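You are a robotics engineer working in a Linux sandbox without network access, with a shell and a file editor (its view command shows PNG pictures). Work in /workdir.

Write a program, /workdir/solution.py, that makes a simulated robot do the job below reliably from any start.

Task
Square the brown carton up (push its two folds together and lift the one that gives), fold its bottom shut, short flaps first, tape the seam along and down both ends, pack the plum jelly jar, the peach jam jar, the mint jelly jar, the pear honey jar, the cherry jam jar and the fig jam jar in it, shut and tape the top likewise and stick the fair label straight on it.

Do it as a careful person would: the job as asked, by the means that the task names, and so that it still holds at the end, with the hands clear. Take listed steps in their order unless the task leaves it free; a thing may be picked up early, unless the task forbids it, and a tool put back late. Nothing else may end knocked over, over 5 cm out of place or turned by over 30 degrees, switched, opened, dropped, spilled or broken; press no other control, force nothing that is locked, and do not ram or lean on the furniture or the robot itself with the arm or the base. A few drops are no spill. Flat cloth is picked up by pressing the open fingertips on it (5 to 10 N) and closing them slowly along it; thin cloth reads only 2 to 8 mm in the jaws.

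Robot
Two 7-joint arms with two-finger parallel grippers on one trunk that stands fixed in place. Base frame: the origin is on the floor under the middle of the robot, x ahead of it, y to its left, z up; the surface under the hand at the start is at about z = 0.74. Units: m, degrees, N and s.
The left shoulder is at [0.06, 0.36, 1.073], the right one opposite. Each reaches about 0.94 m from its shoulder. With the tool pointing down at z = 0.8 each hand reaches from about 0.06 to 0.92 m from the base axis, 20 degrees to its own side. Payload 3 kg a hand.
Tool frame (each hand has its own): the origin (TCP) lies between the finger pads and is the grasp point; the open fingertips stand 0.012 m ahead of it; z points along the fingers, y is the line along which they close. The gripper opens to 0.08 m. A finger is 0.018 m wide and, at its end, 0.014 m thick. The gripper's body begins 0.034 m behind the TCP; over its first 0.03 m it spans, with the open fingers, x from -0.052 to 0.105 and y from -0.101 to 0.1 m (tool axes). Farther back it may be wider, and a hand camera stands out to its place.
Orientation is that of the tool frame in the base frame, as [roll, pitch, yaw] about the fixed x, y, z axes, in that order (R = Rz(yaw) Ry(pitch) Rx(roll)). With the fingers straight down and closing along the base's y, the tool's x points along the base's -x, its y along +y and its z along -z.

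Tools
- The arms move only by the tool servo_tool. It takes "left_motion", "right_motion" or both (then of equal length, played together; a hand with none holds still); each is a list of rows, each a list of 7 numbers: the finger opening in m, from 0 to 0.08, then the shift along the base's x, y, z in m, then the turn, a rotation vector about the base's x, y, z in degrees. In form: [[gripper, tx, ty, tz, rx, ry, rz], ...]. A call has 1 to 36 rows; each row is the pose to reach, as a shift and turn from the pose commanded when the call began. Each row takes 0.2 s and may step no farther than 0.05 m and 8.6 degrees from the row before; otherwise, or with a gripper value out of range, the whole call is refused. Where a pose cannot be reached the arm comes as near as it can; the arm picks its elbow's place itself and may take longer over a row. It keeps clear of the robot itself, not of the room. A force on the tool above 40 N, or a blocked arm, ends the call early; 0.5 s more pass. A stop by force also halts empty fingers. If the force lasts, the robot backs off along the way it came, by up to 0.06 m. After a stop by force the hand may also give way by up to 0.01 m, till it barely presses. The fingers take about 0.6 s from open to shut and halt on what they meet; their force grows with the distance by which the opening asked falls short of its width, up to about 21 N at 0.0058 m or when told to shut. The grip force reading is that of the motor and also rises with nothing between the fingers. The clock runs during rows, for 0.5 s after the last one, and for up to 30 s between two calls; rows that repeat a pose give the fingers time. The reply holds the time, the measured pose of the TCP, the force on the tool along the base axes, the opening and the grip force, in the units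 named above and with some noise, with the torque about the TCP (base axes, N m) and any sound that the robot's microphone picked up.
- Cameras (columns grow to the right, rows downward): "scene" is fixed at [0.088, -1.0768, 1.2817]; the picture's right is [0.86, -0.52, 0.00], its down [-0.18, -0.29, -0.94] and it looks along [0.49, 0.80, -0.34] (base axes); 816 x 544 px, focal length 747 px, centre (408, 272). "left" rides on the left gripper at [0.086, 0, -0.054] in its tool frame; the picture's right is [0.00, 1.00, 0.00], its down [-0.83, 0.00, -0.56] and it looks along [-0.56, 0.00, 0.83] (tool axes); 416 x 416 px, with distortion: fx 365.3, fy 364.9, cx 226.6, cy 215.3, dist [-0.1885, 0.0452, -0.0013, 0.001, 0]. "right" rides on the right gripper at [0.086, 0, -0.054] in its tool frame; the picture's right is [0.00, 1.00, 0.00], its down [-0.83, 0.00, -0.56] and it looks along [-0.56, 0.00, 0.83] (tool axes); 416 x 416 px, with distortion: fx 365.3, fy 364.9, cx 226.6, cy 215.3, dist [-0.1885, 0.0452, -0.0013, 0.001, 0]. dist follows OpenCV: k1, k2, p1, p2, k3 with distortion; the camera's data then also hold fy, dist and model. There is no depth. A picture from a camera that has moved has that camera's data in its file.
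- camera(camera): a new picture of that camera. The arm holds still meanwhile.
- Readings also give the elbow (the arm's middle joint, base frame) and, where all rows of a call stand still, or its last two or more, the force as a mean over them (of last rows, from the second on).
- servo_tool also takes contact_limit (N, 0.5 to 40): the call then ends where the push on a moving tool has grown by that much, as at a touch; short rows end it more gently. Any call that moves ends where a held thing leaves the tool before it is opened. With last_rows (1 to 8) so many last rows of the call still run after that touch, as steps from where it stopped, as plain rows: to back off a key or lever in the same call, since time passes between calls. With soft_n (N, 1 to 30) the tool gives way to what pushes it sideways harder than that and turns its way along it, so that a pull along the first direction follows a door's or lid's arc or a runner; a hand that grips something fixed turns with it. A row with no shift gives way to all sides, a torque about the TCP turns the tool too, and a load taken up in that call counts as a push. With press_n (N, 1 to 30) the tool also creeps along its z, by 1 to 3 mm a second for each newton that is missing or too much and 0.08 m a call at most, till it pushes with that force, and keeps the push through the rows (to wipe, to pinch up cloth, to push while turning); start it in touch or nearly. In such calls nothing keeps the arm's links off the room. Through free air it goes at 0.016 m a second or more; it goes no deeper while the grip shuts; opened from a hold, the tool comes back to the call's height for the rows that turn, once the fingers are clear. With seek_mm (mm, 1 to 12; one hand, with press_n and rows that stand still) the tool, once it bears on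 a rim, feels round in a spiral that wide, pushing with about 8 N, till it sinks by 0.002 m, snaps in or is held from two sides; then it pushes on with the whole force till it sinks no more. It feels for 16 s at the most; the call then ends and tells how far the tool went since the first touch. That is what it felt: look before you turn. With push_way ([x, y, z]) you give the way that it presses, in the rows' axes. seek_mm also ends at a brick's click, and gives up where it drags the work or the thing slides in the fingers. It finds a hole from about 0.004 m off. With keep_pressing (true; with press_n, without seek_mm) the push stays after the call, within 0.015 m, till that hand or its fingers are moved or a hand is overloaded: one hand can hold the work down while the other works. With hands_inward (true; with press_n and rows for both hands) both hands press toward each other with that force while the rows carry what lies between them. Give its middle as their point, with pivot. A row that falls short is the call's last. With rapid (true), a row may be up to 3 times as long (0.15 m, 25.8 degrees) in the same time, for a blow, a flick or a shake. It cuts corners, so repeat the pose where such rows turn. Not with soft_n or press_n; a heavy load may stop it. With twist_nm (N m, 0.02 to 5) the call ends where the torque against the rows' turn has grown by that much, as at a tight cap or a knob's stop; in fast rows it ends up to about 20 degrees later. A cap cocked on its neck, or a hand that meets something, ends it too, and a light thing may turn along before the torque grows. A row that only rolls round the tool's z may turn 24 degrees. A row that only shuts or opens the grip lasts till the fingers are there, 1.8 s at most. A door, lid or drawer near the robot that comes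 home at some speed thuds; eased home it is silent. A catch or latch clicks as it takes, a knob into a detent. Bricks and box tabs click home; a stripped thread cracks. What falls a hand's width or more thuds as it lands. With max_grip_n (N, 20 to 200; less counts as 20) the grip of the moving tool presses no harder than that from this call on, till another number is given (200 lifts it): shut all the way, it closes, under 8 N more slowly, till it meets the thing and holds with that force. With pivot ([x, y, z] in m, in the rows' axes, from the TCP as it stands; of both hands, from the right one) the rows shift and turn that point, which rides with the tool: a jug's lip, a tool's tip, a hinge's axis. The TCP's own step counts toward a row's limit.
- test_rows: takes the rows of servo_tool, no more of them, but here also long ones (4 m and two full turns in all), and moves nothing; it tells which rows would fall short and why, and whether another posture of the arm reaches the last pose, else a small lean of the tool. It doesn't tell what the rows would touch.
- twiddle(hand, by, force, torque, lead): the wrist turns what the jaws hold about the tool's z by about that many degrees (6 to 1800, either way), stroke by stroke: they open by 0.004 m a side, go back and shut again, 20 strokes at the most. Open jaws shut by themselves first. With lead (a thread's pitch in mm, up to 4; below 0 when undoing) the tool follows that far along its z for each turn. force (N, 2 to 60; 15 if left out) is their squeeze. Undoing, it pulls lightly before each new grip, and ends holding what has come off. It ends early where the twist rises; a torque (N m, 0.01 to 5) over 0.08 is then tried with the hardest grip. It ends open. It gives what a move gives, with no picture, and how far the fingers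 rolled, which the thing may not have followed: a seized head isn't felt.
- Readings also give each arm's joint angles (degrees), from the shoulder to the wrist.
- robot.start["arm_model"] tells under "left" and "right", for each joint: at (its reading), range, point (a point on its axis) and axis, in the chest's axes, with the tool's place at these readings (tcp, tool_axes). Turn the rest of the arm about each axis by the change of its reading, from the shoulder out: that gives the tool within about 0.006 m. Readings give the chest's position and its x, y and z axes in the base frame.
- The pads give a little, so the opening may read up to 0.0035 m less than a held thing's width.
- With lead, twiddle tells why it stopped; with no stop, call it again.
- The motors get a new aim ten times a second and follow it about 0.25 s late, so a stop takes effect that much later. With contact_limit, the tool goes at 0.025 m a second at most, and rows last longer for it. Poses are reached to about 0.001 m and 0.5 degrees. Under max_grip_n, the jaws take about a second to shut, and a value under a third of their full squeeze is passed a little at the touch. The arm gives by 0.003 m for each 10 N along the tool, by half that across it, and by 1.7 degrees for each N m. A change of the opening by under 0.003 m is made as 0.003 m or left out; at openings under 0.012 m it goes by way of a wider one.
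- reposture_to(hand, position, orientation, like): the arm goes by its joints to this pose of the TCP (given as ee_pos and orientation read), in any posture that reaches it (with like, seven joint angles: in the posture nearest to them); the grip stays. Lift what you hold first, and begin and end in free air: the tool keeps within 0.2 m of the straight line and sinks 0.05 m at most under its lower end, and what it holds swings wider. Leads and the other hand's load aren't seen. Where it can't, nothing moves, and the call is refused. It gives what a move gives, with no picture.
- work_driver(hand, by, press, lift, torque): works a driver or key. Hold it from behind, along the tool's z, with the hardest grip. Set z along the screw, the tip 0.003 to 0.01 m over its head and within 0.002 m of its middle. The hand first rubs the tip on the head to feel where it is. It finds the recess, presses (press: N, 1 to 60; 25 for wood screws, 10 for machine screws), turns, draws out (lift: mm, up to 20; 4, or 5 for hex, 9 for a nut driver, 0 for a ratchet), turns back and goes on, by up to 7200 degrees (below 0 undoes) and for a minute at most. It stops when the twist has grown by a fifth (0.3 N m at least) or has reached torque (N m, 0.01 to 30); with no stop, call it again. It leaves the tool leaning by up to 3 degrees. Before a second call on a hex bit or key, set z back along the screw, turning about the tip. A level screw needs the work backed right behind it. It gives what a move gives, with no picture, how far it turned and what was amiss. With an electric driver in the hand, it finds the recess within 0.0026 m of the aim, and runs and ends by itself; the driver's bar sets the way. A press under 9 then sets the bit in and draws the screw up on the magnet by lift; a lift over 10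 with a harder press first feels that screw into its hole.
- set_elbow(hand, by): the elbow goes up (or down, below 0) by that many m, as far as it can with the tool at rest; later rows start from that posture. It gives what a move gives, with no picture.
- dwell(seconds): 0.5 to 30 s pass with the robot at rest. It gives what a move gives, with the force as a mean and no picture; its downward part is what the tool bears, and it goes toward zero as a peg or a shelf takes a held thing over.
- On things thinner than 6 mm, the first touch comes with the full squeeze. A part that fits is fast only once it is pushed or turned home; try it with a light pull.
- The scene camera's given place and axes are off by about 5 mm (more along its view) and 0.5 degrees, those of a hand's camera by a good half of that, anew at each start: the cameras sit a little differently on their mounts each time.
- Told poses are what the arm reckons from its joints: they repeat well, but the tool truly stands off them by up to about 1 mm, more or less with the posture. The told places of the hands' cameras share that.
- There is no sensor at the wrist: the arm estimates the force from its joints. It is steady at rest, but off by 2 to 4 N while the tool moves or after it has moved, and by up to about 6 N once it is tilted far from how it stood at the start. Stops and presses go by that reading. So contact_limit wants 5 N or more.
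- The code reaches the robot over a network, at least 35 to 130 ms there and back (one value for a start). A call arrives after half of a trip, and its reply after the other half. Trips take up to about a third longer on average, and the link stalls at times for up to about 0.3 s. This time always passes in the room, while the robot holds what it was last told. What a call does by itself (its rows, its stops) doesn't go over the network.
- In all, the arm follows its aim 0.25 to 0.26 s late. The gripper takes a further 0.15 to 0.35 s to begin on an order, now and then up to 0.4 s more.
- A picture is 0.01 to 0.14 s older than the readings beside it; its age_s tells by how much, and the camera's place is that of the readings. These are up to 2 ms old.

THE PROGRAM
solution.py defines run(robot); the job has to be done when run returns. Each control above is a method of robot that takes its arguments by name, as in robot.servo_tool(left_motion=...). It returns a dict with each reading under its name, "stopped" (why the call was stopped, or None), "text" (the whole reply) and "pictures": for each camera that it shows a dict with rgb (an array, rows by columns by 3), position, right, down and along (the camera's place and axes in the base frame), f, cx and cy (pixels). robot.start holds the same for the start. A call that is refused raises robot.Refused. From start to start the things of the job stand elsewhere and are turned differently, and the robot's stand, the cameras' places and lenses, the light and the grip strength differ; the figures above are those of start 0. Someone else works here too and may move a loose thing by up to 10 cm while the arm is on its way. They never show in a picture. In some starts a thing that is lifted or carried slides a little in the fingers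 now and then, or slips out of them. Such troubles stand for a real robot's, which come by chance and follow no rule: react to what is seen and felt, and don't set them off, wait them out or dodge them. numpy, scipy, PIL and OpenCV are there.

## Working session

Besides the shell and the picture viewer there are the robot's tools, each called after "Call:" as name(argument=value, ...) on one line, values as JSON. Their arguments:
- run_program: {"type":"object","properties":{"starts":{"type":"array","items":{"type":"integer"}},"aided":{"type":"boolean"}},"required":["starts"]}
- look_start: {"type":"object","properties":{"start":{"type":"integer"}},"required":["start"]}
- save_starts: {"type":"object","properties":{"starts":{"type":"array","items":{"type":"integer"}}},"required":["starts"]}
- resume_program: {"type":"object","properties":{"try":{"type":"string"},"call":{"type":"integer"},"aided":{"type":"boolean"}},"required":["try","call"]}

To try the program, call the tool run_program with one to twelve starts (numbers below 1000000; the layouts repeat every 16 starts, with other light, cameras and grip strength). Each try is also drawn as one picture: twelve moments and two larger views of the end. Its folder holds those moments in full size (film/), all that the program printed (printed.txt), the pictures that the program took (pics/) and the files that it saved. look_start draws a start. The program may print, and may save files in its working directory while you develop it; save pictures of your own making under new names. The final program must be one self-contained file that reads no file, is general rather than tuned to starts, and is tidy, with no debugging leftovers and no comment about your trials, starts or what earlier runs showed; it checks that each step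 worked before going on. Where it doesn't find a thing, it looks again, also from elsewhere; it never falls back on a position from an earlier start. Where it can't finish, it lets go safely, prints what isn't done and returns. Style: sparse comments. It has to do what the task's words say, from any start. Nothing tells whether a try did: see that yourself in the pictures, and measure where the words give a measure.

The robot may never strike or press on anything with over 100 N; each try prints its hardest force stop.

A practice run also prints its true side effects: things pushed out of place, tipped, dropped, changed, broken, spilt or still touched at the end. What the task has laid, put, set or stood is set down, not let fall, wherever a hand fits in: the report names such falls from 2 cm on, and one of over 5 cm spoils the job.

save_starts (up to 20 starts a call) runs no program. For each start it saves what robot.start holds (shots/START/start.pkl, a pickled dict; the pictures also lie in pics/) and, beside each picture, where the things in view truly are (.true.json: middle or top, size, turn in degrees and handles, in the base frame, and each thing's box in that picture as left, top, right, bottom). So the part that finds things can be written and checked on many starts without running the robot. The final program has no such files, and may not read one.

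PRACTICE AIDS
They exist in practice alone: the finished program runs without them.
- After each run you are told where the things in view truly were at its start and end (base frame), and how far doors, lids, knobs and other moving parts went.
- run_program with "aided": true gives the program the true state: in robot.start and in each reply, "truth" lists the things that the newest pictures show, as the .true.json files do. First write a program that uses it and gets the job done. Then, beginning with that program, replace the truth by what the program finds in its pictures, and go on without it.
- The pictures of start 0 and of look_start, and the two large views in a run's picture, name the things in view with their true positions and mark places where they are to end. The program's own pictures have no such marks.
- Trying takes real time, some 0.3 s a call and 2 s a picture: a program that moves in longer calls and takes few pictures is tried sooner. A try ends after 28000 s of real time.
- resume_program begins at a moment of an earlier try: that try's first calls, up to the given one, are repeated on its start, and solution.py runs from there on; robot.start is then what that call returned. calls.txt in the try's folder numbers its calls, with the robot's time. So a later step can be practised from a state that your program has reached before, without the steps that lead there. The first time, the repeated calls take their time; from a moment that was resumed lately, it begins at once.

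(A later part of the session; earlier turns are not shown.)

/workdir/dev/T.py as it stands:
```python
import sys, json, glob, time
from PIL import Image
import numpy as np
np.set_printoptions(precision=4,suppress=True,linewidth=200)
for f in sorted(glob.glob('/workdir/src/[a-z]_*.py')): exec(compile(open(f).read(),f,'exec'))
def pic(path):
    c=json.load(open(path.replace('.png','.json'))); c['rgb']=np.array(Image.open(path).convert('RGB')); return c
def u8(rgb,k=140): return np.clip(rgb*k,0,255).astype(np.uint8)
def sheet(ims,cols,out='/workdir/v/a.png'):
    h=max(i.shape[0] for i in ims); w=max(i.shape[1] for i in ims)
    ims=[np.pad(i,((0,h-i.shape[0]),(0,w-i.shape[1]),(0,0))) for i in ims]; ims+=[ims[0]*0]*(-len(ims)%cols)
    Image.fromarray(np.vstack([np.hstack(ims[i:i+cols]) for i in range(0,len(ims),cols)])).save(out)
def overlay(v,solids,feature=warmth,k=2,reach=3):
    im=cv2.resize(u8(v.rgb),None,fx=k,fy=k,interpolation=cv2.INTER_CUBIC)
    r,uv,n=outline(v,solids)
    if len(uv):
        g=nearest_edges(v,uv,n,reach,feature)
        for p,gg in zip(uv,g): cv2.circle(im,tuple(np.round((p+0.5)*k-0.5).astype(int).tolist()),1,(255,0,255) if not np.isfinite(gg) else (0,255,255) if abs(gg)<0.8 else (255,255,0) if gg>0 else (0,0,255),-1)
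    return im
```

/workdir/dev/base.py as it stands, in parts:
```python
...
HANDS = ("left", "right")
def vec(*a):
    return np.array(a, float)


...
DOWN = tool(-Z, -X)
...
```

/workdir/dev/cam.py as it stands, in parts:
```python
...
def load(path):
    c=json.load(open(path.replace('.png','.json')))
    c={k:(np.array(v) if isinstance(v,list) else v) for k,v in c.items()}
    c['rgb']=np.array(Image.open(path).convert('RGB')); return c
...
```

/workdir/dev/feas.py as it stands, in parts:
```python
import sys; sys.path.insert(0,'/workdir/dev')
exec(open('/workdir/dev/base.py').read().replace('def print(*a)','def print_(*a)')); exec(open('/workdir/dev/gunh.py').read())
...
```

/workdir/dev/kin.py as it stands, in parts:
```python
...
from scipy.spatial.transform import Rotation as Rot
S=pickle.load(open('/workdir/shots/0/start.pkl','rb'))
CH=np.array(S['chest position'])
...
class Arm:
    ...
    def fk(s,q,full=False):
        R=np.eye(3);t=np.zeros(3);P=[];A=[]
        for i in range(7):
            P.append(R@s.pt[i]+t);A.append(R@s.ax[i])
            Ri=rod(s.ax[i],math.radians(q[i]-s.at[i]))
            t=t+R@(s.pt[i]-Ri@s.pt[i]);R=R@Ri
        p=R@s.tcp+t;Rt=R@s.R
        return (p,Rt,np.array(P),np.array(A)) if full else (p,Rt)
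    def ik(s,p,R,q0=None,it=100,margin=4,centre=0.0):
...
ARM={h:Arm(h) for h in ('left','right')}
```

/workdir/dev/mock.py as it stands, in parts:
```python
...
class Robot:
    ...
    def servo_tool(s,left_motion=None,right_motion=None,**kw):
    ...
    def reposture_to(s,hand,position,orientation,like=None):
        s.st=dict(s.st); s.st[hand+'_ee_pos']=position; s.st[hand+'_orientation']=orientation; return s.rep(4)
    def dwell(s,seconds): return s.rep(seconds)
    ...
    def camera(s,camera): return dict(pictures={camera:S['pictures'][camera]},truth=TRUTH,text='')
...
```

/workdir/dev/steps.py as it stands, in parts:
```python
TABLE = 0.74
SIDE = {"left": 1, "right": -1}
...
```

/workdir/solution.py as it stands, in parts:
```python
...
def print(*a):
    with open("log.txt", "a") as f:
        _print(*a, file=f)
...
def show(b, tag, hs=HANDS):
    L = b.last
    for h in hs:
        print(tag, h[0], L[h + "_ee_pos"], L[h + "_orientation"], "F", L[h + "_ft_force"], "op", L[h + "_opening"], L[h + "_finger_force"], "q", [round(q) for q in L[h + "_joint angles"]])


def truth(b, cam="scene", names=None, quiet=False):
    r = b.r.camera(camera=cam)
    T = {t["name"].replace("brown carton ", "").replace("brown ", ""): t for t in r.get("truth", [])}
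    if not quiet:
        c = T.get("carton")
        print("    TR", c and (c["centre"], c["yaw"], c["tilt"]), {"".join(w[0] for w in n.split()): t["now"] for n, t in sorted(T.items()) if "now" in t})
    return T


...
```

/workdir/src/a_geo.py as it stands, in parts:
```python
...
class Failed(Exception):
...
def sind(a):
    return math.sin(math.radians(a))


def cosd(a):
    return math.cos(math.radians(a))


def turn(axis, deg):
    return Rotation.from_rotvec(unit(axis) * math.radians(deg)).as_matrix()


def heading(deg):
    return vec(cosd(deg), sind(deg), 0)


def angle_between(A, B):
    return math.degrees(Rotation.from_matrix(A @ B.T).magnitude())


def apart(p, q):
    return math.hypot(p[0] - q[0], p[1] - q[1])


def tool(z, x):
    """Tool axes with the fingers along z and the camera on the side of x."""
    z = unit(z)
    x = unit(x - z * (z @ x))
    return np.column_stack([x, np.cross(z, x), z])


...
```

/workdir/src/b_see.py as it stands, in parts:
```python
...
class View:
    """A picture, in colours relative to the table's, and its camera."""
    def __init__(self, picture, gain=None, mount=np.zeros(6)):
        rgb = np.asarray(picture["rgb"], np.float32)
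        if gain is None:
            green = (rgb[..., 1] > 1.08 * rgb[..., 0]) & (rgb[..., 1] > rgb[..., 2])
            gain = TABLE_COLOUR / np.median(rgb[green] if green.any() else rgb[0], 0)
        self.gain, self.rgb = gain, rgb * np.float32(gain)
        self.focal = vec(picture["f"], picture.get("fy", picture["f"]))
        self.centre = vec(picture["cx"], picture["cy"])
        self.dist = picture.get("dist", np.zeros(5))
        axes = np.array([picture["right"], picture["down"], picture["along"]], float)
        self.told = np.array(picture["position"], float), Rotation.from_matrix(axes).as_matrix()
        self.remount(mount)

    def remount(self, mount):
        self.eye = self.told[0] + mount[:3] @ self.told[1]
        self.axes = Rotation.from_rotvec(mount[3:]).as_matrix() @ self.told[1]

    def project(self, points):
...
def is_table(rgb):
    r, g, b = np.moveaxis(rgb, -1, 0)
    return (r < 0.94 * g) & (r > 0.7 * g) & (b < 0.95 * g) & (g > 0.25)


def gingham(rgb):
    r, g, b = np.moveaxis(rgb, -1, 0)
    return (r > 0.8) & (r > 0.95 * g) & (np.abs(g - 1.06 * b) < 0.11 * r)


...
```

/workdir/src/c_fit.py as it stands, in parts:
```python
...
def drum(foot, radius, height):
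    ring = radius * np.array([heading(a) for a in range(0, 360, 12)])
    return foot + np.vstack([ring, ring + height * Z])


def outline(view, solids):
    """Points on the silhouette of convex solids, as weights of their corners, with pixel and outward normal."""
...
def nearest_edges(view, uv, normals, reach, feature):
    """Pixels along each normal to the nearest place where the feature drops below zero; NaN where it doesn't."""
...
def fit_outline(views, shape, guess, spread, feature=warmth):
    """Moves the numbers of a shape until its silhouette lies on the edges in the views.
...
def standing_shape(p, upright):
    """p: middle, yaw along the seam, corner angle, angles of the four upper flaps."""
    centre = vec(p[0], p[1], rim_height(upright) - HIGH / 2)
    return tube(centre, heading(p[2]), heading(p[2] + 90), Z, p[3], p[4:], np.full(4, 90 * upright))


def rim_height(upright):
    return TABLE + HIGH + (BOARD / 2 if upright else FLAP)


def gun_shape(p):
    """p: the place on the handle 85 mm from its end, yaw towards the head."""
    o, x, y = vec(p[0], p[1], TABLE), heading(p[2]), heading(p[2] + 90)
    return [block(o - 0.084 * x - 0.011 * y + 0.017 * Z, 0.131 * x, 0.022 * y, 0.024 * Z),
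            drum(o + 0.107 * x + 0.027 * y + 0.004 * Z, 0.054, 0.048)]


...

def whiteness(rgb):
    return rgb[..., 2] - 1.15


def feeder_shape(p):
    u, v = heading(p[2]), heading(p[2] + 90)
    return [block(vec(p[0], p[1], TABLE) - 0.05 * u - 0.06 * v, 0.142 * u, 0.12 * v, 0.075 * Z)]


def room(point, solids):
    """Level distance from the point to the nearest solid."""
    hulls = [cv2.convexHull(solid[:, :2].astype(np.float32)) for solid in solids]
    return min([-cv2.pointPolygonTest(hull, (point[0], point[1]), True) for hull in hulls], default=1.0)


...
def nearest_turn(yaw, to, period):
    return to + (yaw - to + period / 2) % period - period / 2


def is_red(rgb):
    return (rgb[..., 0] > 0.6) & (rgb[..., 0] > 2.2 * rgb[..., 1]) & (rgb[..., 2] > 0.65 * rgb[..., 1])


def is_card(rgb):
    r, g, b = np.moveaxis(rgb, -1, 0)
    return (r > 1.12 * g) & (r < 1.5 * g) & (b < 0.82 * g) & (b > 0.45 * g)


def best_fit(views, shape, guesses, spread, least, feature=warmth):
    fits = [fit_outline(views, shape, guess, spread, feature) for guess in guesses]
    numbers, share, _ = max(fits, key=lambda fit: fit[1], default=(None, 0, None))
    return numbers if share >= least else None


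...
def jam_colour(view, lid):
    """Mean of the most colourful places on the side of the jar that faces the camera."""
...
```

```bash
cd /workdir && cat >> src/c_fit.py <<'E'


def overlap(views, solids):
    """How much more card than table the solids cover in the views."""
    total = 0
    for view in views:
        mask = np.zeros(view.card.shape, np.uint8)
        for solid in solids:
            cv2.fillConvexPoly(mask, cv2.convexHull(np.clip(view.project(solid) / 4, -999, 999).astype(np.int32)), 1)
        total += view.card[mask > 0].sum()
    return total


def find_carton(views, shape, guess, spread):
    found = best_fit(views, shape, [guess], spread, 0.55)
    if found is None:
        shifts = np.arange(-0.12, 0.13, 0.024)
        places = [guess + np.r_[dx, dy, yaw, np.zeros(len(guess) - 3)]
                  for dx, dy, yaw in product(shifts, shifts, range(-45, 46, 15))]
        places.sort(key=lambda p: -overlap(views, shape(p)))
        found = best_fit(views, shape, places[:4], spread, 0.45)
    return found


def camera_mount(sightings, lids):
    """Offset of a hand camera that brings its sightings (view, lid number, pixel) of the same lids together."""
    spread = vec(0.003, 0.003, 0.003, 0.006, 0.006, 0.006)

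    def misfit(p):
        places = np.array(lids) + np.pad(p[6:].reshape(-1, 2), ((0, 0), (0, 1))) * 0.01
        for view, _, _ in sightings:
            view.remount(p[:6] * spread)
        return np.concatenate([(view.project(places[k]) - uv) / 0.6 for view, k, uv in sightings] + [p[:6]])

    fit = least_squares(misfit, np.zeros(6 + 2 * len(lids)), loss="soft_l1", f_scale=2)
    return fit.x[:6] * spread, np.abs(fit.fun[:-6]).max() * 0.6
E
python - <<'E'
s=open('/workdir/src/b_see.py').read()
s=s.replace("        self.remount(mount)\n","        small = self.rgb[::4, ::4]\n        self.card = is_card(small).astype(int) - is_table(small)\n        self.remount(mount)\n")
t=open('/workdir/src/c_fit.py').read()
a=t.index('def is_red'); b=t.index('def best_fit')
s=s.replace("def gingham",t[a:b]+"def whiteness(rgb):\n    return rgb[..., 2] - 1.15\n\n\ndef gingham")
t=t[:a]+t[b:]
t=t.replace("def whiteness(rgb):\n    return rgb[..., 2] - 1.15\n\n\n","")
open('/workdir/src/b_see.py','w').write(s); open('/workdir/src/c_fit.py','w').write(t)
E
cat > src/d_arms.py <<'E'


# ---------------------------------------------------------------- moving
# A pose is (position, axes, opening); an item that is None or left out stays as it is.


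def raised(pose, by):
    return (pose[0] + by * Z, *pose[1:])


def sweep(start, end, by=7.0):
    return np.linspace(start, end, math.ceil(abs(end - start) / by) + 1)[1:]


def lean(out, deg):
    """Fingers down, with the wrist leaning to the side where the camera is."""
    return tool(-Z * cosd(deg) - out * sind(deg), out)


def touch(point, R, normal, opening, side=None):
    """Pose whose fingertips, or only the one on the given side, lie against a face at the point."""
    y = 0.0 if side is None else np.sign(R[:, 1] @ side) * (opening / 2 + 0.007)
    wide = opening / 2 + 0.014 if side is None else 0.007
    stand_off = 0.009 * abs(R[:, 0] @ normal) + wide * abs(R[:, 1] @ normal)
    return point + stand_off * normal - R @ vec(0, y, 0.012), R, opening


def looking_at(point, yaw, distance):
    """Fingers down, with the camera looking at the point from the direction yaw."""
    R = tool(-Z, heading(yaw))
    return point + R @ (distance * vec(0.562, 0, -0.827) - vec(0.086, 0, -0.054)), R


class Arms:
    def __init__(self, robot):
        self.robot, self.state, self.heard = robot, robot.start, ""
        self.aim = {h: self.pose(h) for h in HANDS}
        self.grip = {h: float(np.clip(self.opening(h), 0, 0.08)) for h in HANDS}
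        self.gain = dict.fromkeys(HANDS)
        self.mount = {h: np.zeros(6) for h in HANDS}

    def pose(self, h):
        axes = Rotation.from_euler("xyz", self.state[h + "_orientation"], degrees=True).as_matrix()
        return np.array(self.state[h + "_ee_pos"], float), axes

    def force(self, h):
        return np.array(self.state[h + "_ft_force"], float)

    def opening(self, h):
        return self.state[h + "_opening"]

    def trace(self, ways, step, deg):
        """Small steps through the poses, in time with each other for both hands."""
        paths = {h: [(*self.aim[h], self.grip[h])] for h in ways}
        for k in range(max(map(len, ways.values()))):
            legs = {}
            for h, way in ways.items():
                start, asked = paths[h][-1], (*way[min(k, len(way) - 1)], None, None)
                legs[h] = start, [old if new is None else new for old, new in zip(start, asked)]
            count = math.ceil(max(max(np.linalg.norm(b[0] - a[0]) / step, angle_between(b[1], a[1]) / deg, 1)
                                  for a, b in legs.values()))
            for h, (a, b) in legs.items():
                spin = Rotation.from_matrix(b[1] @ a[1].T).as_rotvec()
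                paths[h] += [(a[0] + (b[0] - a[0]) * t, Rotation.from_rotvec(spin * t).as_matrix() @ a[1], b[2])
                             for t in np.linspace(0, 1, count + 1)[1:]]
        return {h: path[1:] for h, path in paths.items()}

    def rows(self, paths):
        return {h + "_motion": [[float(g), *map(float, p - self.aim[h][0]),
                                 *map(float, Rotation.from_matrix(R @ self.aim[h][1].T).as_rotvec(degrees=True))]
                                for p, R, g in path] for h, path in paths.items()}

    def move(self, ways, step=0.045, deg=8.0, **options):
        paths, self.heard = self.trace(ways, step, deg), ""
        for first in range(0, max(map(len, paths.values())), 36):
            part = {h: path[first:first + 36] for h, path in paths.items()}
            self.state = self.robot.servo_tool(**self.rows(part), **options)
            lines = self.state["text"].split("\n")
            self.heard += "".join(line for line in lines if "heard" in line)
            trouble = self.state["stopped"] or next((line for line in lines if "out of reach" in line), None)
            for h, path in part.items():
                self.aim[h], self.grip[h] = self.pose(h) if trouble else path[-1][:2], path[-1][2]
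            if trouble:
                raise Failed(trouble)

    def go(self, h, *way, **options):
        self.move({h: way}, **options)

    def both(self, way, **options):
        self.move({h: way(h) for h in HANDS}, **options)

    def shut(self, h):
        self.go(h, (None, None, 0.0))
        return self.opening(h)

    def wait(self, seconds):
        self.state = self.robot.dwell(seconds=seconds)

    def reposture(self, h, pose, like):
        angles = Rotation.from_matrix(pose[1]).as_euler("xyz", degrees=True)
        self.state = self.robot.reposture_to(hand=h, position=pose[0].tolist(), orientation=angles.tolist(),
                                             like=[float(q) for q in like])
        self.aim[h] = self.pose(h)
        if np.linalg.norm(self.aim[h][0] - pose[0]) > 0.02:
            raise Failed("the arm didn't reach its new posture")

    def look(self, h):
        view = View(self.robot.camera(camera=h)["pictures"][h], self.gain[h], self.mount[h])
        self.gain[h] = view.gain
        return view
E
cat > src/e_poses.py <<'E'


# ---------------------------------------------------------------- poses on the carton

ROLLER = 0.012
GUN_GRIP = vec(0.033, 0, -0.004)
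GUN_ROLLER = vec(0.208, -0.034, 0)
# The gun is gripped at the tilt at which its handle rests against the hand, so that it cannot sag.
GUN_TILT = 16


def pinch(hinge, along, out, bend, opening=None):
    """Pose that holds a long flap by its faces; it runs from the hinge along, and faces out."""
    z = -(along * cosd(bend) + out * sind(bend))
    y = out * cosd(bend) - along * sind(bend)
    return hinge - 0.055 * z, np.column_stack([np.cross(y, z), y, z]), opening


def nip(tips, ahead, pitch, opening=None):
    """Pose with one finger above the other, pointing ahead and down to the given point."""
    z, y = ahead * cosd(pitch) - Z * sind(pitch), Z * cosd(pitch) + ahead * sind(pitch)
    return tips - 0.012 * z, np.column_stack([np.cross(y, z), y, z]), opening


class Sleeve:
    """The carton lying on a long wall: x runs through it, away from the robot, and y to the left fold."""

    def __init__(self, p):
        self.origin, self.axes, self.corner = vec(p[0], p[1], TABLE), turn(Z, p[2] + 90), p[3]

    def at(self, x, y, z):
        return self.origin + self.axes @ vec(x, y, z)

    def edge(self, point, R, opening):
        """Pose with the camera-side edge of the fingertips at the point."""
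        return point - self.axes @ R @ vec(0.009, 0, 0.012), self.axes @ R, opening

    def fold(self, h, y, z, tilt):
        inward = -SIDE[h] * Y
        return self.edge(self.at(0, y, z), tool(inward * sind(tilt) - Z * cosd(tilt), inward), 0.04)

    def left_fold(self, gap, tilt=6):
        return self.fold("left", LONG / 2 + gap, 0.0025 + 0.00004 * (tilt - 6), tilt)

    def right_fold(self, gap, corner=1):
        return self.fold("right", -LONG / 2 - SHORT * cosd(corner) - gap, BOARD + SHORT * sind(corner), 12)

    def right_wall(self, corner, gap=0.0):
        up, out = vec(-cosd(corner), sind(corner)), vec(-sind(corner), -cosd(corner))
        below = -up if corner > 78 else vec(sind(12), -cosd(12))
        y, z = vec(-LONG / 2 - gap, BOARD) + SHORT * up + BOARD * out + 0.015 * below
        return self.fold("right", y, z, 12)

    def lower_flap(self, back, above):
        tip = self.at(-HIGH / 2 - FLAP + 0.007 - back, -0.03, BOARD + above)
        return self.edge(tip, turn(Y, -58) @ DOWN, 0.07)

    def upper_flap(self):
        hinge = self.at(-HIGH / 2, -SHORT * cosd(self.corner), 1.5 * BOARD + SHORT * sind(self.corner))
        return pinch(hinge, -self.axes[:, 0], Z, 8, 0.06)


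class Box:
    """The standing carton: l runs along its seam, away from the robot, n to the left, z up from its rim.

    A flap's angle is 0 when it stands straight up and 90 when it is shut."""

    def __init__(self, p, upright):
        self.origin, self.yaw = vec(p[0], p[1], rim_height(upright)), p[2]
        self.l, self.n = heading(p[2]), heading(p[2] + 90)

    def at(self, l, n, z):
        return self.origin + l * self.l + n * self.n + z * Z

    def flap(self, out, angle, r, off):
        """A point r from the hinge and off the middle of the board, and the flap's outward normal."""
        half, drop = (HALF_N, 0) if abs(out @ self.n) > 0.5 else (HALF_L, 0.004)
        normal = out * cosd(angle) + Z * sind(angle)
        hinge = self.at(0, 0, -drop) + (half - BOARD / 2) * out
        return hinge + r * (Z * cosd(angle) - out * sind(angle)) + off * normal, normal

    def pinch(self, opening=None):
        return pinch(self.at(0, HALF_N - BOARD / 2, 0), Z, self.n, 2, opening)

    def push_short(self, h, angle, gap=0.0):
        out = -SIDE[h] * self.l
        r = np.interp(angle, (0, 50, 90, 130), (0.052, 0.042, 0.028, 0.026))
        R = turn(np.cross(Z, out), np.interp(angle, (0, 60), (-4, 8))) @ lean(SIDE[h] * self.n, 10)
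        point, normal = self.flap(out, angle, r, BOARD / 2 + gap)
        return touch(point, R, normal, 0.08, -out)

    def pull_short(self, h, angle, gap=0.0):
        """The outer finger takes a spread short flap by its edge, then by its face, near the hand's own side."""
        out, aside = -SIDE[h] * self.l, SIDE[h] * self.n
        R, opening = lean(aside, 15), 0.08
        if h == "right":
            R, opening = turn(self.n, np.interp(angle, (-60, 20), (-6, 0))) @ R, 0.045
        if angle < 0:
            edge = self.flap(out, angle, FLAP, BOARD / 2)[0]
            return touch(edge + 0.013 * R[:, 2] + gap * out + 0.048 * aside, R, out, opening, out)
        point, normal = self.flap(out, angle, 0.061, BOARD / 2 + gap)
        return touch(point + 0.048 * aside, R, normal, opening, out)

    def push_long(self, h, angle, gap=0.0, tilt=24):
        out = SIDE[h] * self.n
        R = lean(out, tilt)
        if angle < -tilt:
            edge = self.flap(out, angle, FLAP, BOARD / 2)[0]
            return touch(edge + 0.016 * R[:, 2] + gap * R[:, 0], R, R[:, 0], 0.06)
        point, normal = self.flap(out, angle, 0.056, BOARD / 2 + gap)
        return touch(point, R, normal, 0.06)

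    def spread_long(self, h, angle, gap=0.0):
        out = SIDE[h] * self.n
        point, normal = self.flap(out, angle, 0.054, -BOARD / 2 - gap - 0.004 * (angle > -5))
        return touch(point, lean(out, 10), -normal, 0.06)

    def spread_short(self, h, angle, gap=0.0):
        out = -SIDE[h] * self.l
        R, opening = lean(SIDE[h] * self.n, 12), 0.06
        if h == "right":
            R, opening = turn(self.n, np.interp(angle, (-45, 0), (-12, -3))) @ R, 0.036
        point, normal = self.flap(out, angle, 0.05, -BOARD / 2 - gap)
        return touch(point, R, -normal, opening, -out)

    def clamp(self, angle, press=0.0):
        """One fingertip on each long flap near the robot's end; the jaws close along the flaps' arcs."""
        point = self.flap(self.n, angle, 0.056, BOARD / 2)[0] - self.origin
        opening = np.clip(2 * point @ self.n, 0.03, 0.08)
        return touch(self.at(-0.072, 0, point[2] - press), lean(-self.l, 12), Z, opening)

    def steady(self, above):
        return touch(self.at(0, 0.056, BOARD / 2 + above), lean(self.n, 38), Z, 0.07)

    def roller(self, l, z, swing):
        """Pose of the hand that holds the gun's roller there; at swing 0 the gun hangs straight down."""
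        x, across = self.l * sind(swing) - Z * cosd(swing), -self.n
        gun = np.column_stack([x, np.cross(across, x), across])
        return self.at(l, 0, z) + gun @ (GUN_GRIP - GUN_ROLLER), gun @ turn(Y, -GUN_TILT) @ DOWN

    def squeeze(self, h, roll, height, gap):
        """The fingertips on a long wall, rolled about the axis across the carton."""
        out, tilt = SIDE[h] * self.n, 9 * cosd(roll)
        R = turn(self.n, roll) @ tool(-out * cosd(tilt) - Z * sind(tilt), -Z)
        return touch(vec(*self.origin[:2], TABLE + height) + (HALF_N + gap) * out, R, out, 0.08)
E
```

```text
(no output)
```

```bash
cd /workdir && python - <<'E'
t=open('/workdir/src/c_fit.py').read()
a=t.index('def find_carton'); b=t.index('def camera_mount')
t=t[:a]+'''def find_carton(views, shape, guesses, spread):
    found = best_fit(views, shape, guesses, spread, 0.55)
    if found is None:
        shifts = np.arange(-0.12, 0.13, 0.03)
        places = [guess + np.r_[dx, dy, yaw, np.zeros(len(guess) - 3)]
                  for guess, dx, dy, yaw in product(guesses[:3], shifts, shifts, range(-45, 46, 15))]
        places.sort(key=lambda p: -overlap(views, shape(p)))
        found = best_fit(views, shape, places[:5], spread, 0.45)
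    return found


'''+t[b:]
open('/workdir/src/c_fit.py','w').write(t)
E
cat > src/f_job.py <<'E'


# ---------------------------------------------------------------- the job

# Where the carton is worked on (x, y, yaw), chosen so that both arms reach all round it.
FLAT_PLACE = vec(0.70, -0.05, -90)
WORK_PLACE = vec(0.68, -0.10, -8)
LANDING_PLACE = vec(0.68, -0.145, -8)
ASIDE = {"left": vec(0.58, 0.32, 1.1), "right": vec(0.58, -0.45, 1.1)}
PARKING = {"left": ((0.76, 0.68, 0.60), (0.52, 0.555)), "right": ((0.745, 0.67, 0.595), (-0.72, -0.755))}
# Plum, peach, mint, pear, cherry, fig.
JAMS = np.array([(0.39, 0.31, 0.30), (0.57, 0.32, 0.11), (0.26, 0.53, 0.21),
                 (0.45, 0.39, 0.15), (0.62, 0.22, 0.16), (0.49, 0.33, 0.18)])
# Hand, l, n and the hand's yaw for which its fingers fit between the jars.
SLOTS = (("left", 0, -0.038, 90), ("left", 0, 0.038, 90), ("left", -0.056, -0.028, 132),
         ("right", -0.056, 0.028, 228), ("right", 0.056, 0.028, 132), ("right", 0.056, -0.028, 228))
NEUTRAL = {"left": (5, 10, 5, 105, 0, 60, -20), "right": (0, 5, 5, 110, 0, 60, -20)}
FLAP_POSTURE = (67, 31, -25, 121, -125, 51, 74)
SQUEEZE_POSTURE = {"left": (2, 60, 15, 78, 70, 78, -135), "right": (-25, 40, 28, 119, 92, 60, -158)}
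LABEL_POSTURE = (0, 45, 10, 100, -110, 28, 20)


def need(condition, trouble):
    if not condition:
        raise Failed(trouble)


class Job(Arms):
    def __init__(self, robot):
        super().__init__(robot)
        self.held = {}
        self.lying = self.standing = self.gun = self.label = self.spots = None
        self.packed = 0

    def let_go(self):
        """Puts down what the hands hold and takes them up and away."""
        for h in ("right", "left"):
            try:
                if h in self.held and self.opening(h) > 0.001 and not self.grip[h]:
                    self.go(h, raised(self.aim[h], 0.1), step=0.03)
                    self.put_down(h, *self.held[h])
                self.held.pop(h, None)
                p, R = self.aim[h]
                self.go(h, (p, R, max(self.grip[h], min(self.opening(h) + 0.015, 0.08))), (p - 0.05 * R[:, 2],))
                self.go(h, raised(self.aim[h], np.clip(1.08 - self.aim[h][0][2], 0, 0.25)))
            except (Failed, self.robot.Refused):
                self.held.pop(h, None)
        for h in HANDS:
            try:
                self.reposture(h, (ASIDE[h], DOWN), NEUTRAL[h])
            except (Failed, self.robot.Refused):
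                pass

    def put_down(self, h, pose, height, opening):
        self.go(h, raised(pose, height), raised(pose, 0.02), step=0.04)
        self.go(h, pose, step=0.007)
        self.go(h, (None, None, opening))
        self.held.pop(h, None)
        self.go(h, raised(pose, 0.025), step=0.0125)
        self.go(h, raised(pose, min(height, 0.15)))

    # ------------------------------------------------------------ looking

    def scan(self, h):
        """Views of the hand's side of the table from more and more places."""
        for x, y, z in ((0.6, 0.3, 1.16), (0.6, 0.5, 1.16), (0.6, 0.12, 1.16), (0.7, 0.35, 1.1), (0.52, 0.4, 1.1)):
            self.go(h, (vec(x, SIDE[h] * y - 0.05, z), DOWN, 0.08))
            yield self.look(h)

    def search(self, h, finder, name):
        for view in self.scan(h):
            found = finder(view)
            if found is not None:
                return found
        raise Failed(f"the {name} isn't in sight")

    def survey_jars(self, count):
        """Lids of the jars that stand on the table, from left to right."""
        lids = []
        for views in zip(*map(self.scan, HANDS)):
            for lid in [lid for view in views for lid in find_lids(view)]:
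                inside = self.standing is not None and apart(lid, self.standing) < 0.11
                if not inside and all(apart(lid, other) > 0.03 for other in lids):
                    lids.append(lid)
            if len(lids) >= count:
                return sorted(lids, key=lambda lid: -lid[1])
        raise Failed("not all jars are in sight")

    def overlook(self, point):
        """Both cameras look at the point from the robot's side, and again from elsewhere if asked."""
        for yaw, distance in ((125, 0.48), (100, 0.55), (145, 0.58)):
            self.both(lambda h: [(*looking_at(point, SIDE[h] * yaw, distance), 0.08)])
            yield [self.look(h) for h in HANDS]

    def see_sleeve(self, *corners):
        middle = vec(0.7, -0.1, TABLE + 0.04) if self.lying is None else Sleeve(self.lying).at(0, -0.05, 0.05)
        for views in self.overlook(middle):
            if corners:
                guesses = [np.r_[self.lying[:3], corner] for corner in corners]
                found = find_carton(views, lying_shape, guesses, (0.015, 0.015, 5, 12))
            else:
                found = find_flat_carton(views)
            if found is not None:
                self.lying = found
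                return Sleeve(found)
        raise Failed("the carton isn't in sight")

    def see_box(self, upright, *flaps):
        """flaps: pairs of angles that the short and the long upper flaps may have."""
        guesses = [np.r_[self.standing[:3], 90, short, short, long, long] for short, long in flaps]
        for views in self.overlook(vec(*self.standing[:2], rim_height(upright) - 0.025)):
            found = find_carton(views, lambda p: standing_shape(p, upright), guesses, (0.015, 0.015, 5, 3, 8, 8, 8, 8))
            if found is not None:
                self.standing = found
                return Box(found, upright)
        raise Failed("the carton isn't in sight")

    # ------------------------------------------------------------ jars

    def take_jar(self, h, lid, R, depth):
        self.go(h, (lid + 0.13 * Z, R, 0.074), (lid + 0.06 * Z,))
        seen = lid_centre(self.look(h), lid)
        need(seen is not None and apart(seen, lid) < 0.013, "a jar isn't where it was")
        self.go(h, (seen + 0.025 * Z,), (seen - depth * Z,), step=0.018)
        width = self.shut(h)
        self.held[h] = ((seen - depth * Z, R), 0.12, 0.074)
        need(0.046 < width < 0.056, "the fingers missed a jar")
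        return width

    def park_jars(self):
        """Makes room round the carton."""
        lids = self.survey_jars(6)
        self.label = self.search("left", find_label, "label")
        self.gun = self.search("right", find_gun, "tape gun")
        fixtures = feeder_shape(self.label) + gun_shape(self.gun)
        if self.spots is None:
            rows = {h: [[vec(x, y, LID) for x in xs] for y in ys] for h, (xs, ys) in PARKING.items()}
            self.spots = {h: max(rows[h], key=lambda row: min([0.07] + [room(p, fixtures) for p in row])) for h in HANDS}
        for h, own in zip(HANDS, (lids[:3], lids[3:])):
            loose = sorted((j for j in own if all(apart(j, p) > 0.02 for p in self.spots[h])), key=lambda j: j[0])
            free = [p for p in self.spots[h] if all(apart(j, p) > 0.02 for j in own)]
            while loose:
                lid, spot = loose.pop(0), free.pop(0)
                near = fixtures + [drum(j, 0.026, 0) for j in loose]
                yaw = max(range(-90, 91, 15), key=lambda a: min(
                    0.018, *(room(lid + s * heading(a + 90), near) for s in (0.044, -0.044))) - 1e-5 * abs(a))
                R = turn(Y, -np.clip(220 * (apart(lid, (0.06, 0.36 * SIDE[h])) - 0.76), 0, 28)) @ DOWN
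                self.take_jar(h, lid, turn(Z, yaw) @ R, 0.007)
                self.go(h, raised(self.aim[h], 0.1))
                self.put_down(h, (spot - 0.0065 * Z, R), 0.1, 0.074)

    def calibrate(self):
        """Finds how the hand cameras sit by looking at the parked jars from several sides."""
        sightings = {h: [] for h in HANDS}
        for yaw, distance in ((180, 0.22), (110, 0.24), (120, 0.45), (180, 0.45), (230, 0.42), (235, 0.24)):
            self.both(lambda h: [(*looking_at(self.spots[h][1], SIDE[h] * yaw, distance), 0.08)])
            for h in HANDS:
                view = self.look(h)
                seen = [lid_centre(view, spot) for spot in self.spots[h]]
                sightings[h] += [(view, k, view.project(lid)) for k, lid in enumerate(seen) if lid is not None]
        self.both(lambda h: [raised(self.aim[h], 0.1), (ASIDE[h], DOWN)])
        for h in HANDS:
            need(len(sightings[h]) >= 10, "the parked jars aren't in sight")
            self.mount[h], misfit = camera_mount(sightings[h], self.spots[h])
            need(misfit < 5, "the views of the parked jars don't agree")

    def pack(self):
        box = self.see_box(True, (-60, -65))
        self.both(lambda h: [(ASIDE[h], DOWN)])
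        waiting = self.name_jars(self.survey_jars(6 - self.packed))
        for lid, (h, l, n, yaw) in zip(waiting, SLOTS[self.packed:]):
            other = HANDS[h == "left"]
            if apart(self.aim[other][0], box.origin) < 0.33:
                self.go(other, (ASIDE[other], DOWN))
            width = self.take_jar(h, lid, DOWN, 0.003)
            self.go(h, raised(self.aim[h], 0.15))
            floor = TABLE + BOARD + (0.0042 if l else 0.0002)
            place = vec(*box.at(l, n, 0)[:2], floor + 0.062)
            self.put_down(h, (place, tool(-Z, heading(box.yaw + yaw))), 0.15, width + 0.007)
            self.packed += 1
        self.go("right", (*looking_at(vec(*box.origin[:2], LID), box.yaw + 200, 0.36), 0.08))

    def name_jars(self, lids):
        """The jars in the order of the list, each hand's by their colours."""
        ordered = []
        for h, jams in zip(HANDS, (JAMS[:3], JAMS[3:])):
            own = lids[len(ordered):][:sum(slot[0] == h for slot in SLOTS[self.packed:])]
            if len(own) > 1:
                self.go(h, looking_at(np.mean(own, 0) - 0.03 * Z, SIDE[h] * 120, 0.3))
                view = self.look(h)
                colours = np.array([jam_colour(view, lid) for lid in own])
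                order = min(permutations(range(len(own))), key=lambda o: np.sum((colours[list(o)] - jams[-len(own):]) ** 2))
                own = [own[k] for k in order]
            ordered += own
        return ordered

    # ------------------------------------------------------------ squaring up

    def slide_flat(self):
        for depth in (0.002, 0.003, 0.004, 0.005):
            sleeve = self.see_sleeve()
            if apart(self.lying, FLAT_PLACE) < 0.012 and abs(self.lying[2] - FLAT_PLACE[2]) < 5:
                return
            start, end = [(s.at(0, -SHORT / 2, 0.0235 - depth), s.axes @ DOWN, 0.08)
                          for s in (sleeve, Sleeve(np.r_[FLAT_PLACE, 2]))]
            self.move({"left": [(ASIDE["left"], DOWN)], "right": [raised(start, 0.2), raised(start, 0.025)]})
            self.go("right", start, step=0.01)
            self.go("right", end, step=0.015, deg=4)
            self.go("right", raised(end, 0.1))
            self.lying = np.r_[FLAT_PLACE, 2]
        raise Failed("the flat carton doesn't slide")

    def open_folds(self, sleeve):
        def folds(gap, up=0.0):
            return {"left": [raised(sleeve.left_fold(gap), up)], "right": [raised(sleeve.right_fold(gap), up)]}

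        self.move(folds(0.01, 0.1))
        self.move(folds(0.005), step=0.02)
        self.move(folds(-0.005), step=0.003)
        lifts = ((3, 6), (6, 6), (12, 6), (20, 10), (30, 20), (40, 28), (50, 36), (60, 44))
        self.move({"left": [sleeve.left_fold(-0.0075, tilt) for _, tilt in lifts],
                   "right": [sleeve.right_fold(-0.0075, corner) for corner, _ in lifts]}, step=0.005, deg=4)
        self.wait(2)
        self.go("right", *[sleeve.right_fold(0.0004 * (60 - a) - 0.0075, a) for a in (50, 40, 30, 20)], step=0.015)
        clear = sleeve.right_fold(0.025, 20)
        self.move({"left": [raised(sleeve.left_fold(0.008, 44), 0.01), raised(sleeve.left_fold(0.03, 20), 0.2)],
                   "right": [clear, raised(clear, 0.15)]})

    def overbend(self, sleeve, seconds):
        """Bends the corners well past square, since the card springs back."""
        waiting = sleeve.at(-0.17, 0.12, 0.22), turn(Y, -20) @ DOWN, 0.07
        beside = sleeve.right_wall(sleeve.corner - 3, 0.012)
        self.move({"left": [waiting], "right": [raised(beside, 0.2)]})
        self.move({"left": [sleeve.lower_flap(0.04, 0.03), sleeve.lower_flap(0, 0.005)], "right": [beside]}, step=0.035)
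        self.go("left", sleeve.lower_flap(0, -0.006), step=0.004)
        self.go("right", *map(sleeve.right_wall, sweep(sleeve.corner, 133, 5)))
        self.wait(seconds)
        self.go("right", *map(sleeve.right_wall, sweep(133, 63, 5)), raised(sleeve.right_wall(63, 0.01), 0.12))
        self.go("left", sleeve.lower_flap(0, 0.01), sleeve.lower_flap(0.06, 0.04), step=0.02)
        self.go("left", waiting)

    def square(self):
        sleeve = self.see_sleeve(2, 25, 90, 50, 70)
        if sleeve.corner < 12:
            self.open_folds(sleeve)
            sleeve = self.see_sleeve(25, 2, 40)
            need(sleeve.corner >= 12, "the folds didn't give")
        for seconds in (9, 14, 25):
            if sleeve.corner > 87:
                return
            self.overbend(sleeve, seconds)
            sleeve = self.see_sleeve(90, 70)
        need(sleeve.corner > 84, "the carton springs back from square")

    def stand_up(self):
        """Stands the tube on its top flaps, so that the bottom can be shut from above."""
        hold, goal = Sleeve(self.lying).upper_flap(), Box(WORK_PLACE, False).pinch()
        self.move({"left": [(vec(0.48, 0.18, 1.02), turn(Y, -30) @ DOWN, 0.06)], "right": [(ASIDE["right"], DOWN)]})
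        self.reposture("left", (hold[0] - 0.1 * hold[1][:, 2], hold[1]), FLAP_POSTURE)
        self.go("left", hold, step=0.03)
        need(0.001 < self.shut("left") < 0.007, "the fingers missed the flap")
        self.go("left", raised(hold[:2], 0.125), raised(goal, 0.06), step=0.02, deg=5)
        self.release_flap(goal)
        self.reposture("left", looking_at(goal[0] - 0.08 * Z, 125, 0.48), NEUTRAL["left"])

    def release_flap(self, goal):
        self.go("left", goal, step=0.008)
        self.go("left", (None, None, 0.05))
        self.go("left", raised(goal, 0.09))
        self.standing = WORK_PLACE

    def settle(self, upright):
        """Lifts the carton to the work place by a flap, if it is off it."""
        for _ in range(3):
            box = self.see_box(upright, (0, 0))
            if apart(self.standing, WORK_PLACE) < 0.009 and abs(box.yaw - WORK_PLACE[2]) < 4:
                return box
            hold, goal = box.pinch(0.05), Box(WORK_PLACE, upright).pinch()
            self.move({"left": [raised(hold, 0.08)], "right": [(ASIDE["right"], DOWN)]})
            self.go("left", hold, step=0.025)
            need(0.001 < self.shut("left") < 0.007, "the fingers missed the flap")
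            self.go("left", raised(hold[:2], 0.015), raised(goal, 0.015), step=0.015, deg=4)
            self.release_flap(goal)
        raise Failed("the carton doesn't stay at the work place")

    # ------------------------------------------------------------ flaps

    def fold_short(self):
        box = self.settle(False)
        self.both(lambda h: [raised(box.push_short(h, 0, 0.01), 0.07)])
        self.both(lambda h: [box.push_short(h, 0, 0.01)] + [box.push_short(h, a) for a in sweep(0, 120)], step=0.015)
        self.both(lambda h: [(vec(*self.aim[h][0][:2], box.origin[2] - 0.038),)], step=0.004)
        self.wait(9)
        self.both(lambda h: [raised(self.aim[h], 0.15)], step=0.02)

    def fold_long(self):
        box = self.see_box(False, (90, 0))
        self.both(lambda h: [raised(box.push_long(h, 0, 0.01), 0.07), box.push_long(h, 0, 0.01)])
        self.both(lambda h: [box.push_long(h, a) for a in sweep(0, 84)], step=0.015, contact_limit=16)
        self.both(lambda h: [box.push_long(h, 92)], step=0.004)
        self.wait(7)
        self.both(lambda h: [box.push_long(h, a) for a in sweep(92, 45)] + [raised(box.push_long(h, 45, 0.01), 0.1)])

    def turn_over(self):
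        box, goal = self.see_box(False, (90, 90)), Box(LANDING_PLACE, True)
        low, high = 0.105, 0.17
        end = HIGH + FLAP + BOARD / 2 - low
        for h in HANDS:
            self.go(h, (box.at(-0.03, 0.2 * SIDE[h], 0.16),))
            self.reposture(h, box.squeeze(h, 0, 0.26, 0.08), SQUEEZE_POSTURE[h])
        self.both(lambda h: [box.squeeze(h, 0, low + 0.01, 0.04), box.squeeze(h, 0, low, 0.008)], step=0.03)
        self.both(lambda h: [box.squeeze(h, 0, low, -0.004)], step=0.003)
        self.both(lambda h: [box.squeeze(h, 0, high, -0.004)], step=0.015)
        self.both(lambda h: [box.squeeze(h, roll, high, -0.004) for roll in sweep(0, 180, 6)])
        self.both(lambda h: [goal.squeeze(h, 180, z, -0.004) for z in (0.15, end + 0.012)], step=0.015, deg=3)
        self.both(lambda h: [goal.squeeze(h, 180, end, -0.004), goal.squeeze(h, 180, end, 0.012)], step=0.004)
        self.both(lambda h: [goal.squeeze(h, 180, end + 0.05, 0.015), goal.squeeze(h, 180, 0.27, 0.08)], step=0.035)
        self.standing = LANDING_PLACE
        for h in HANDS:
            self.reposture(h, looking_at(goal.origin, SIDE[h] * 125, 0.48), NEUTRAL[h])

    def spread_flaps(self):
        """Bends the top flaps outward, out of the hands' way."""
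        box = self.settle(True)
        for pose, angle in ((box.spread_long, -118), (box.spread_short, -110)):
            self.both(lambda h: [raised(pose(h, 0, 0.008), 0.07)])
            self.both(lambda h: [pose(h, 0, 0.008)] + [pose(h, a) for a in sweep(0, angle)], step=0.018)
            self.wait(6)
            self.both(lambda h: [pose(h, a) for a in sweep(angle, -55, 10)] + [raised(pose(h, -55), 0.12)])

    def shut_top(self):
        """The left hand keeps both short flaps down until the first long flap lies over them."""
        box = self.see_box(True, (-60, -65))
        start = min(self.standing[4:6]) - 2
        self.both(lambda h: [raised(box.pull_short(h, start, 0.012), 0.12)])
        self.both(lambda h: [box.pull_short(h, start, 0.012)], step=0.02)
        self.both(lambda h: [box.pull_short(h, a) for a in sweep(start, 40)], step=0.015)
        self.move({"left": [box.pull_short("left", max(a - 28, 40)) for a in sweep(40, 126)],
                   "right": [box.pull_short("right", min(a, 97)) for a in sweep(40, 126)]}, step=0.015)
        for h, angle, reached in (("right", self.standing[7] - 2, 65), ("left", self.standing[6] - 2, -24)):
            p, out, beside = self.aim[h][0], SIDE[h] * box.n, box.push_long(h, angle, 0.014)
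            self.go(h, (p + 0.03 * Z + 0.012 * out,), (p + 0.09 * Z + 0.08 * out,), raised(beside, 0.08), beside)
            self.go(h, *[box.push_long(h, a) for a in sweep(angle, reached)], step=0.015)
        self.go("right", *[box.push_long("right", a) for a in sweep(65, 91)], step=0.015)
        self.go("left", *[box.push_long("left", a, tilt=max(24, 18 + 0.15 * a)) for a in sweep(-24, 90)], step=0.015)
        self.wait(7)
        self.both(lambda h: [box.push_long(h, a, tilt=28 + 4 * SIDE[h]) for a in sweep(90, 34, 14)]
                  + [raised(box.push_long(h, 34, 0.02), 0.08)])

    # ------------------------------------------------------------ tape

    def take_gun(self):
        for _ in range(3):
            yaw = turn(Z, self.gun[2])
            hold = vec(*self.gun[:2], TABLE + 0.024) + GUN_GRIP[0] * yaw[:, 0], yaw @ turn(Y, 0.5 - GUN_TILT) @ DOWN
            self.go("right", (hold[0] + 0.25 * Z, yaw @ DOWN, 0.04), (hold[0] + 0.17 * Z,))
            seen = best_fit([self.look("right")], gun_shape, [self.gun], (0.01, 0.01, 4), 0.4)
            steady = seen is not None and apart(seen, self.gun) < 0.001 and abs(seen[2] - self.gun[2]) < 0.7
            self.gun = seen if seen is not None else self.search("right", find_gun, "tape gun")
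            if steady:
                break
        self.go("right", raised(hold, 0.03))
        self.go("right", hold, step=0.01)
        width = self.shut("right")
        self.held["right"] = ((hold[0] + 0.001 * Z, hold[1]), 0.25, 0.038)
        need(0.019 < width < 0.025, "the fingers missed the gun's handle")
        self.go("right", raised(hold, 0.25), step=0.03)

    def press_until(self, sound, pose, depths):
        for depth in depths:
            self.go("right", pose(depth), step=0.005)
            if sound in self.heard:
                return depth
        return None

    def tape(self, upright):
        box = self.see_box(upright, (90, 55), (60, 38), (90, 88))
        end, top, low = HALF_L + ROLLER, BOARD / 2 + ROLLER, -0.04
        self.move({"left": [raised(box.clamp(30), 0.08)], "right": [(ASIDE["right"], DOWN)]})
        self.go("left", box.clamp(30, -0.008), step=0.025)
        for angle in (45, 60, 75):
            self.go("left", box.clamp(angle), step=0.005)
        self.go("left", box.clamp(90), box.clamp(90, 0.006), step=0.004)
        self.take_gun()

        self.go("right", box.roller(end + 0.02, 0.09, 14), step=0.04, deg=7)
        self.go("right", box.roller(end + 0.01, 0, 14), box.roller(end + 0.007, low, 14), step=0.02)
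        depth = self.press_until("rip", lambda d: box.roller(end - d, low, 14), np.arange(0.002, 0.021, 0.003))
        need(depth is not None, "the tape doesn't take on the far end")
        self.go("right", box.roller(end - depth - 0.003, low, 14), box.roller(end - depth - 0.003, -0.006, 16), step=0.005)
        self.go("right", box.roller(end - 0.002, -0.004, 14), box.roller(end - 0.002, top + 0.006, 14),
                box.roller(0.096, top + 0.006, 5), step=0.005, deg=4)
        self.go("right", box.roller(0.096, top - 0.003, 5), step=0.003)
        self.go("right", box.roller(0.05, top - 0.003, 0), step=0.008)
        need(self.opening("right") < 0.0245, "the gun has turned in the fingers")

        self.go("left", raised(self.aim["left"], 0.03), box.steady(0.03), box.steady(0.004))
        self.go("left", box.steady(-0.007), step=0.004)
        self.go("right", *[box.roller(l, top - 0.003, swing) for l, swing in ((0, 0), (-0.05, 5), (-0.09, 15), (-0.105, 20))],
                step=0.008, deg=3)
        self.go("right", box.roller(-0.106, top + 0.005, 22), box.roller(-end - 0.008, top + 0.002, 45),
                box.roller(-end - 0.008, -0.008, 76), step=0.008, deg=5)
        depth = self.press_until("rip", lambda d: box.roller(d - end, -0.008, 76), np.arange(-0.002, 0.014, 0.003))
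        need(depth is not None, "the tape doesn't take on the near end")
        self.go("right", box.roller(depth + 0.003 - end, low, 76), step=0.004)
        self.go("right", box.roller(depth - 0.003 - end, low, 60), box.roller(depth - 0.003 - end, low, 40), deg=4)
        if "snap" not in self.heard:
            self.press_until("snap", lambda d: box.roller(depth + d - end, low, 38), np.arange(-0.001, 0.012, 0.002))
        self.go("right", box.roller(-end - 0.03, low, 40), step=0.01)
        self.go("right", box.roller(-end - 0.03, 0.05, 30), (vec(0.5, -0.4, box.origin[2] + 0.24),), step=0.03)
        self.go("left", box.steady(0.03), box.steady(0.16))
        self.put_down("right", *self.held["right"])
        self.see_box(upright, (90, 90), (90, 55))
        need(min(self.standing[6:]) > 82, "the tape doesn't hold the flaps")

    # ------------------------------------------------------------ label

    def stick_label(self):
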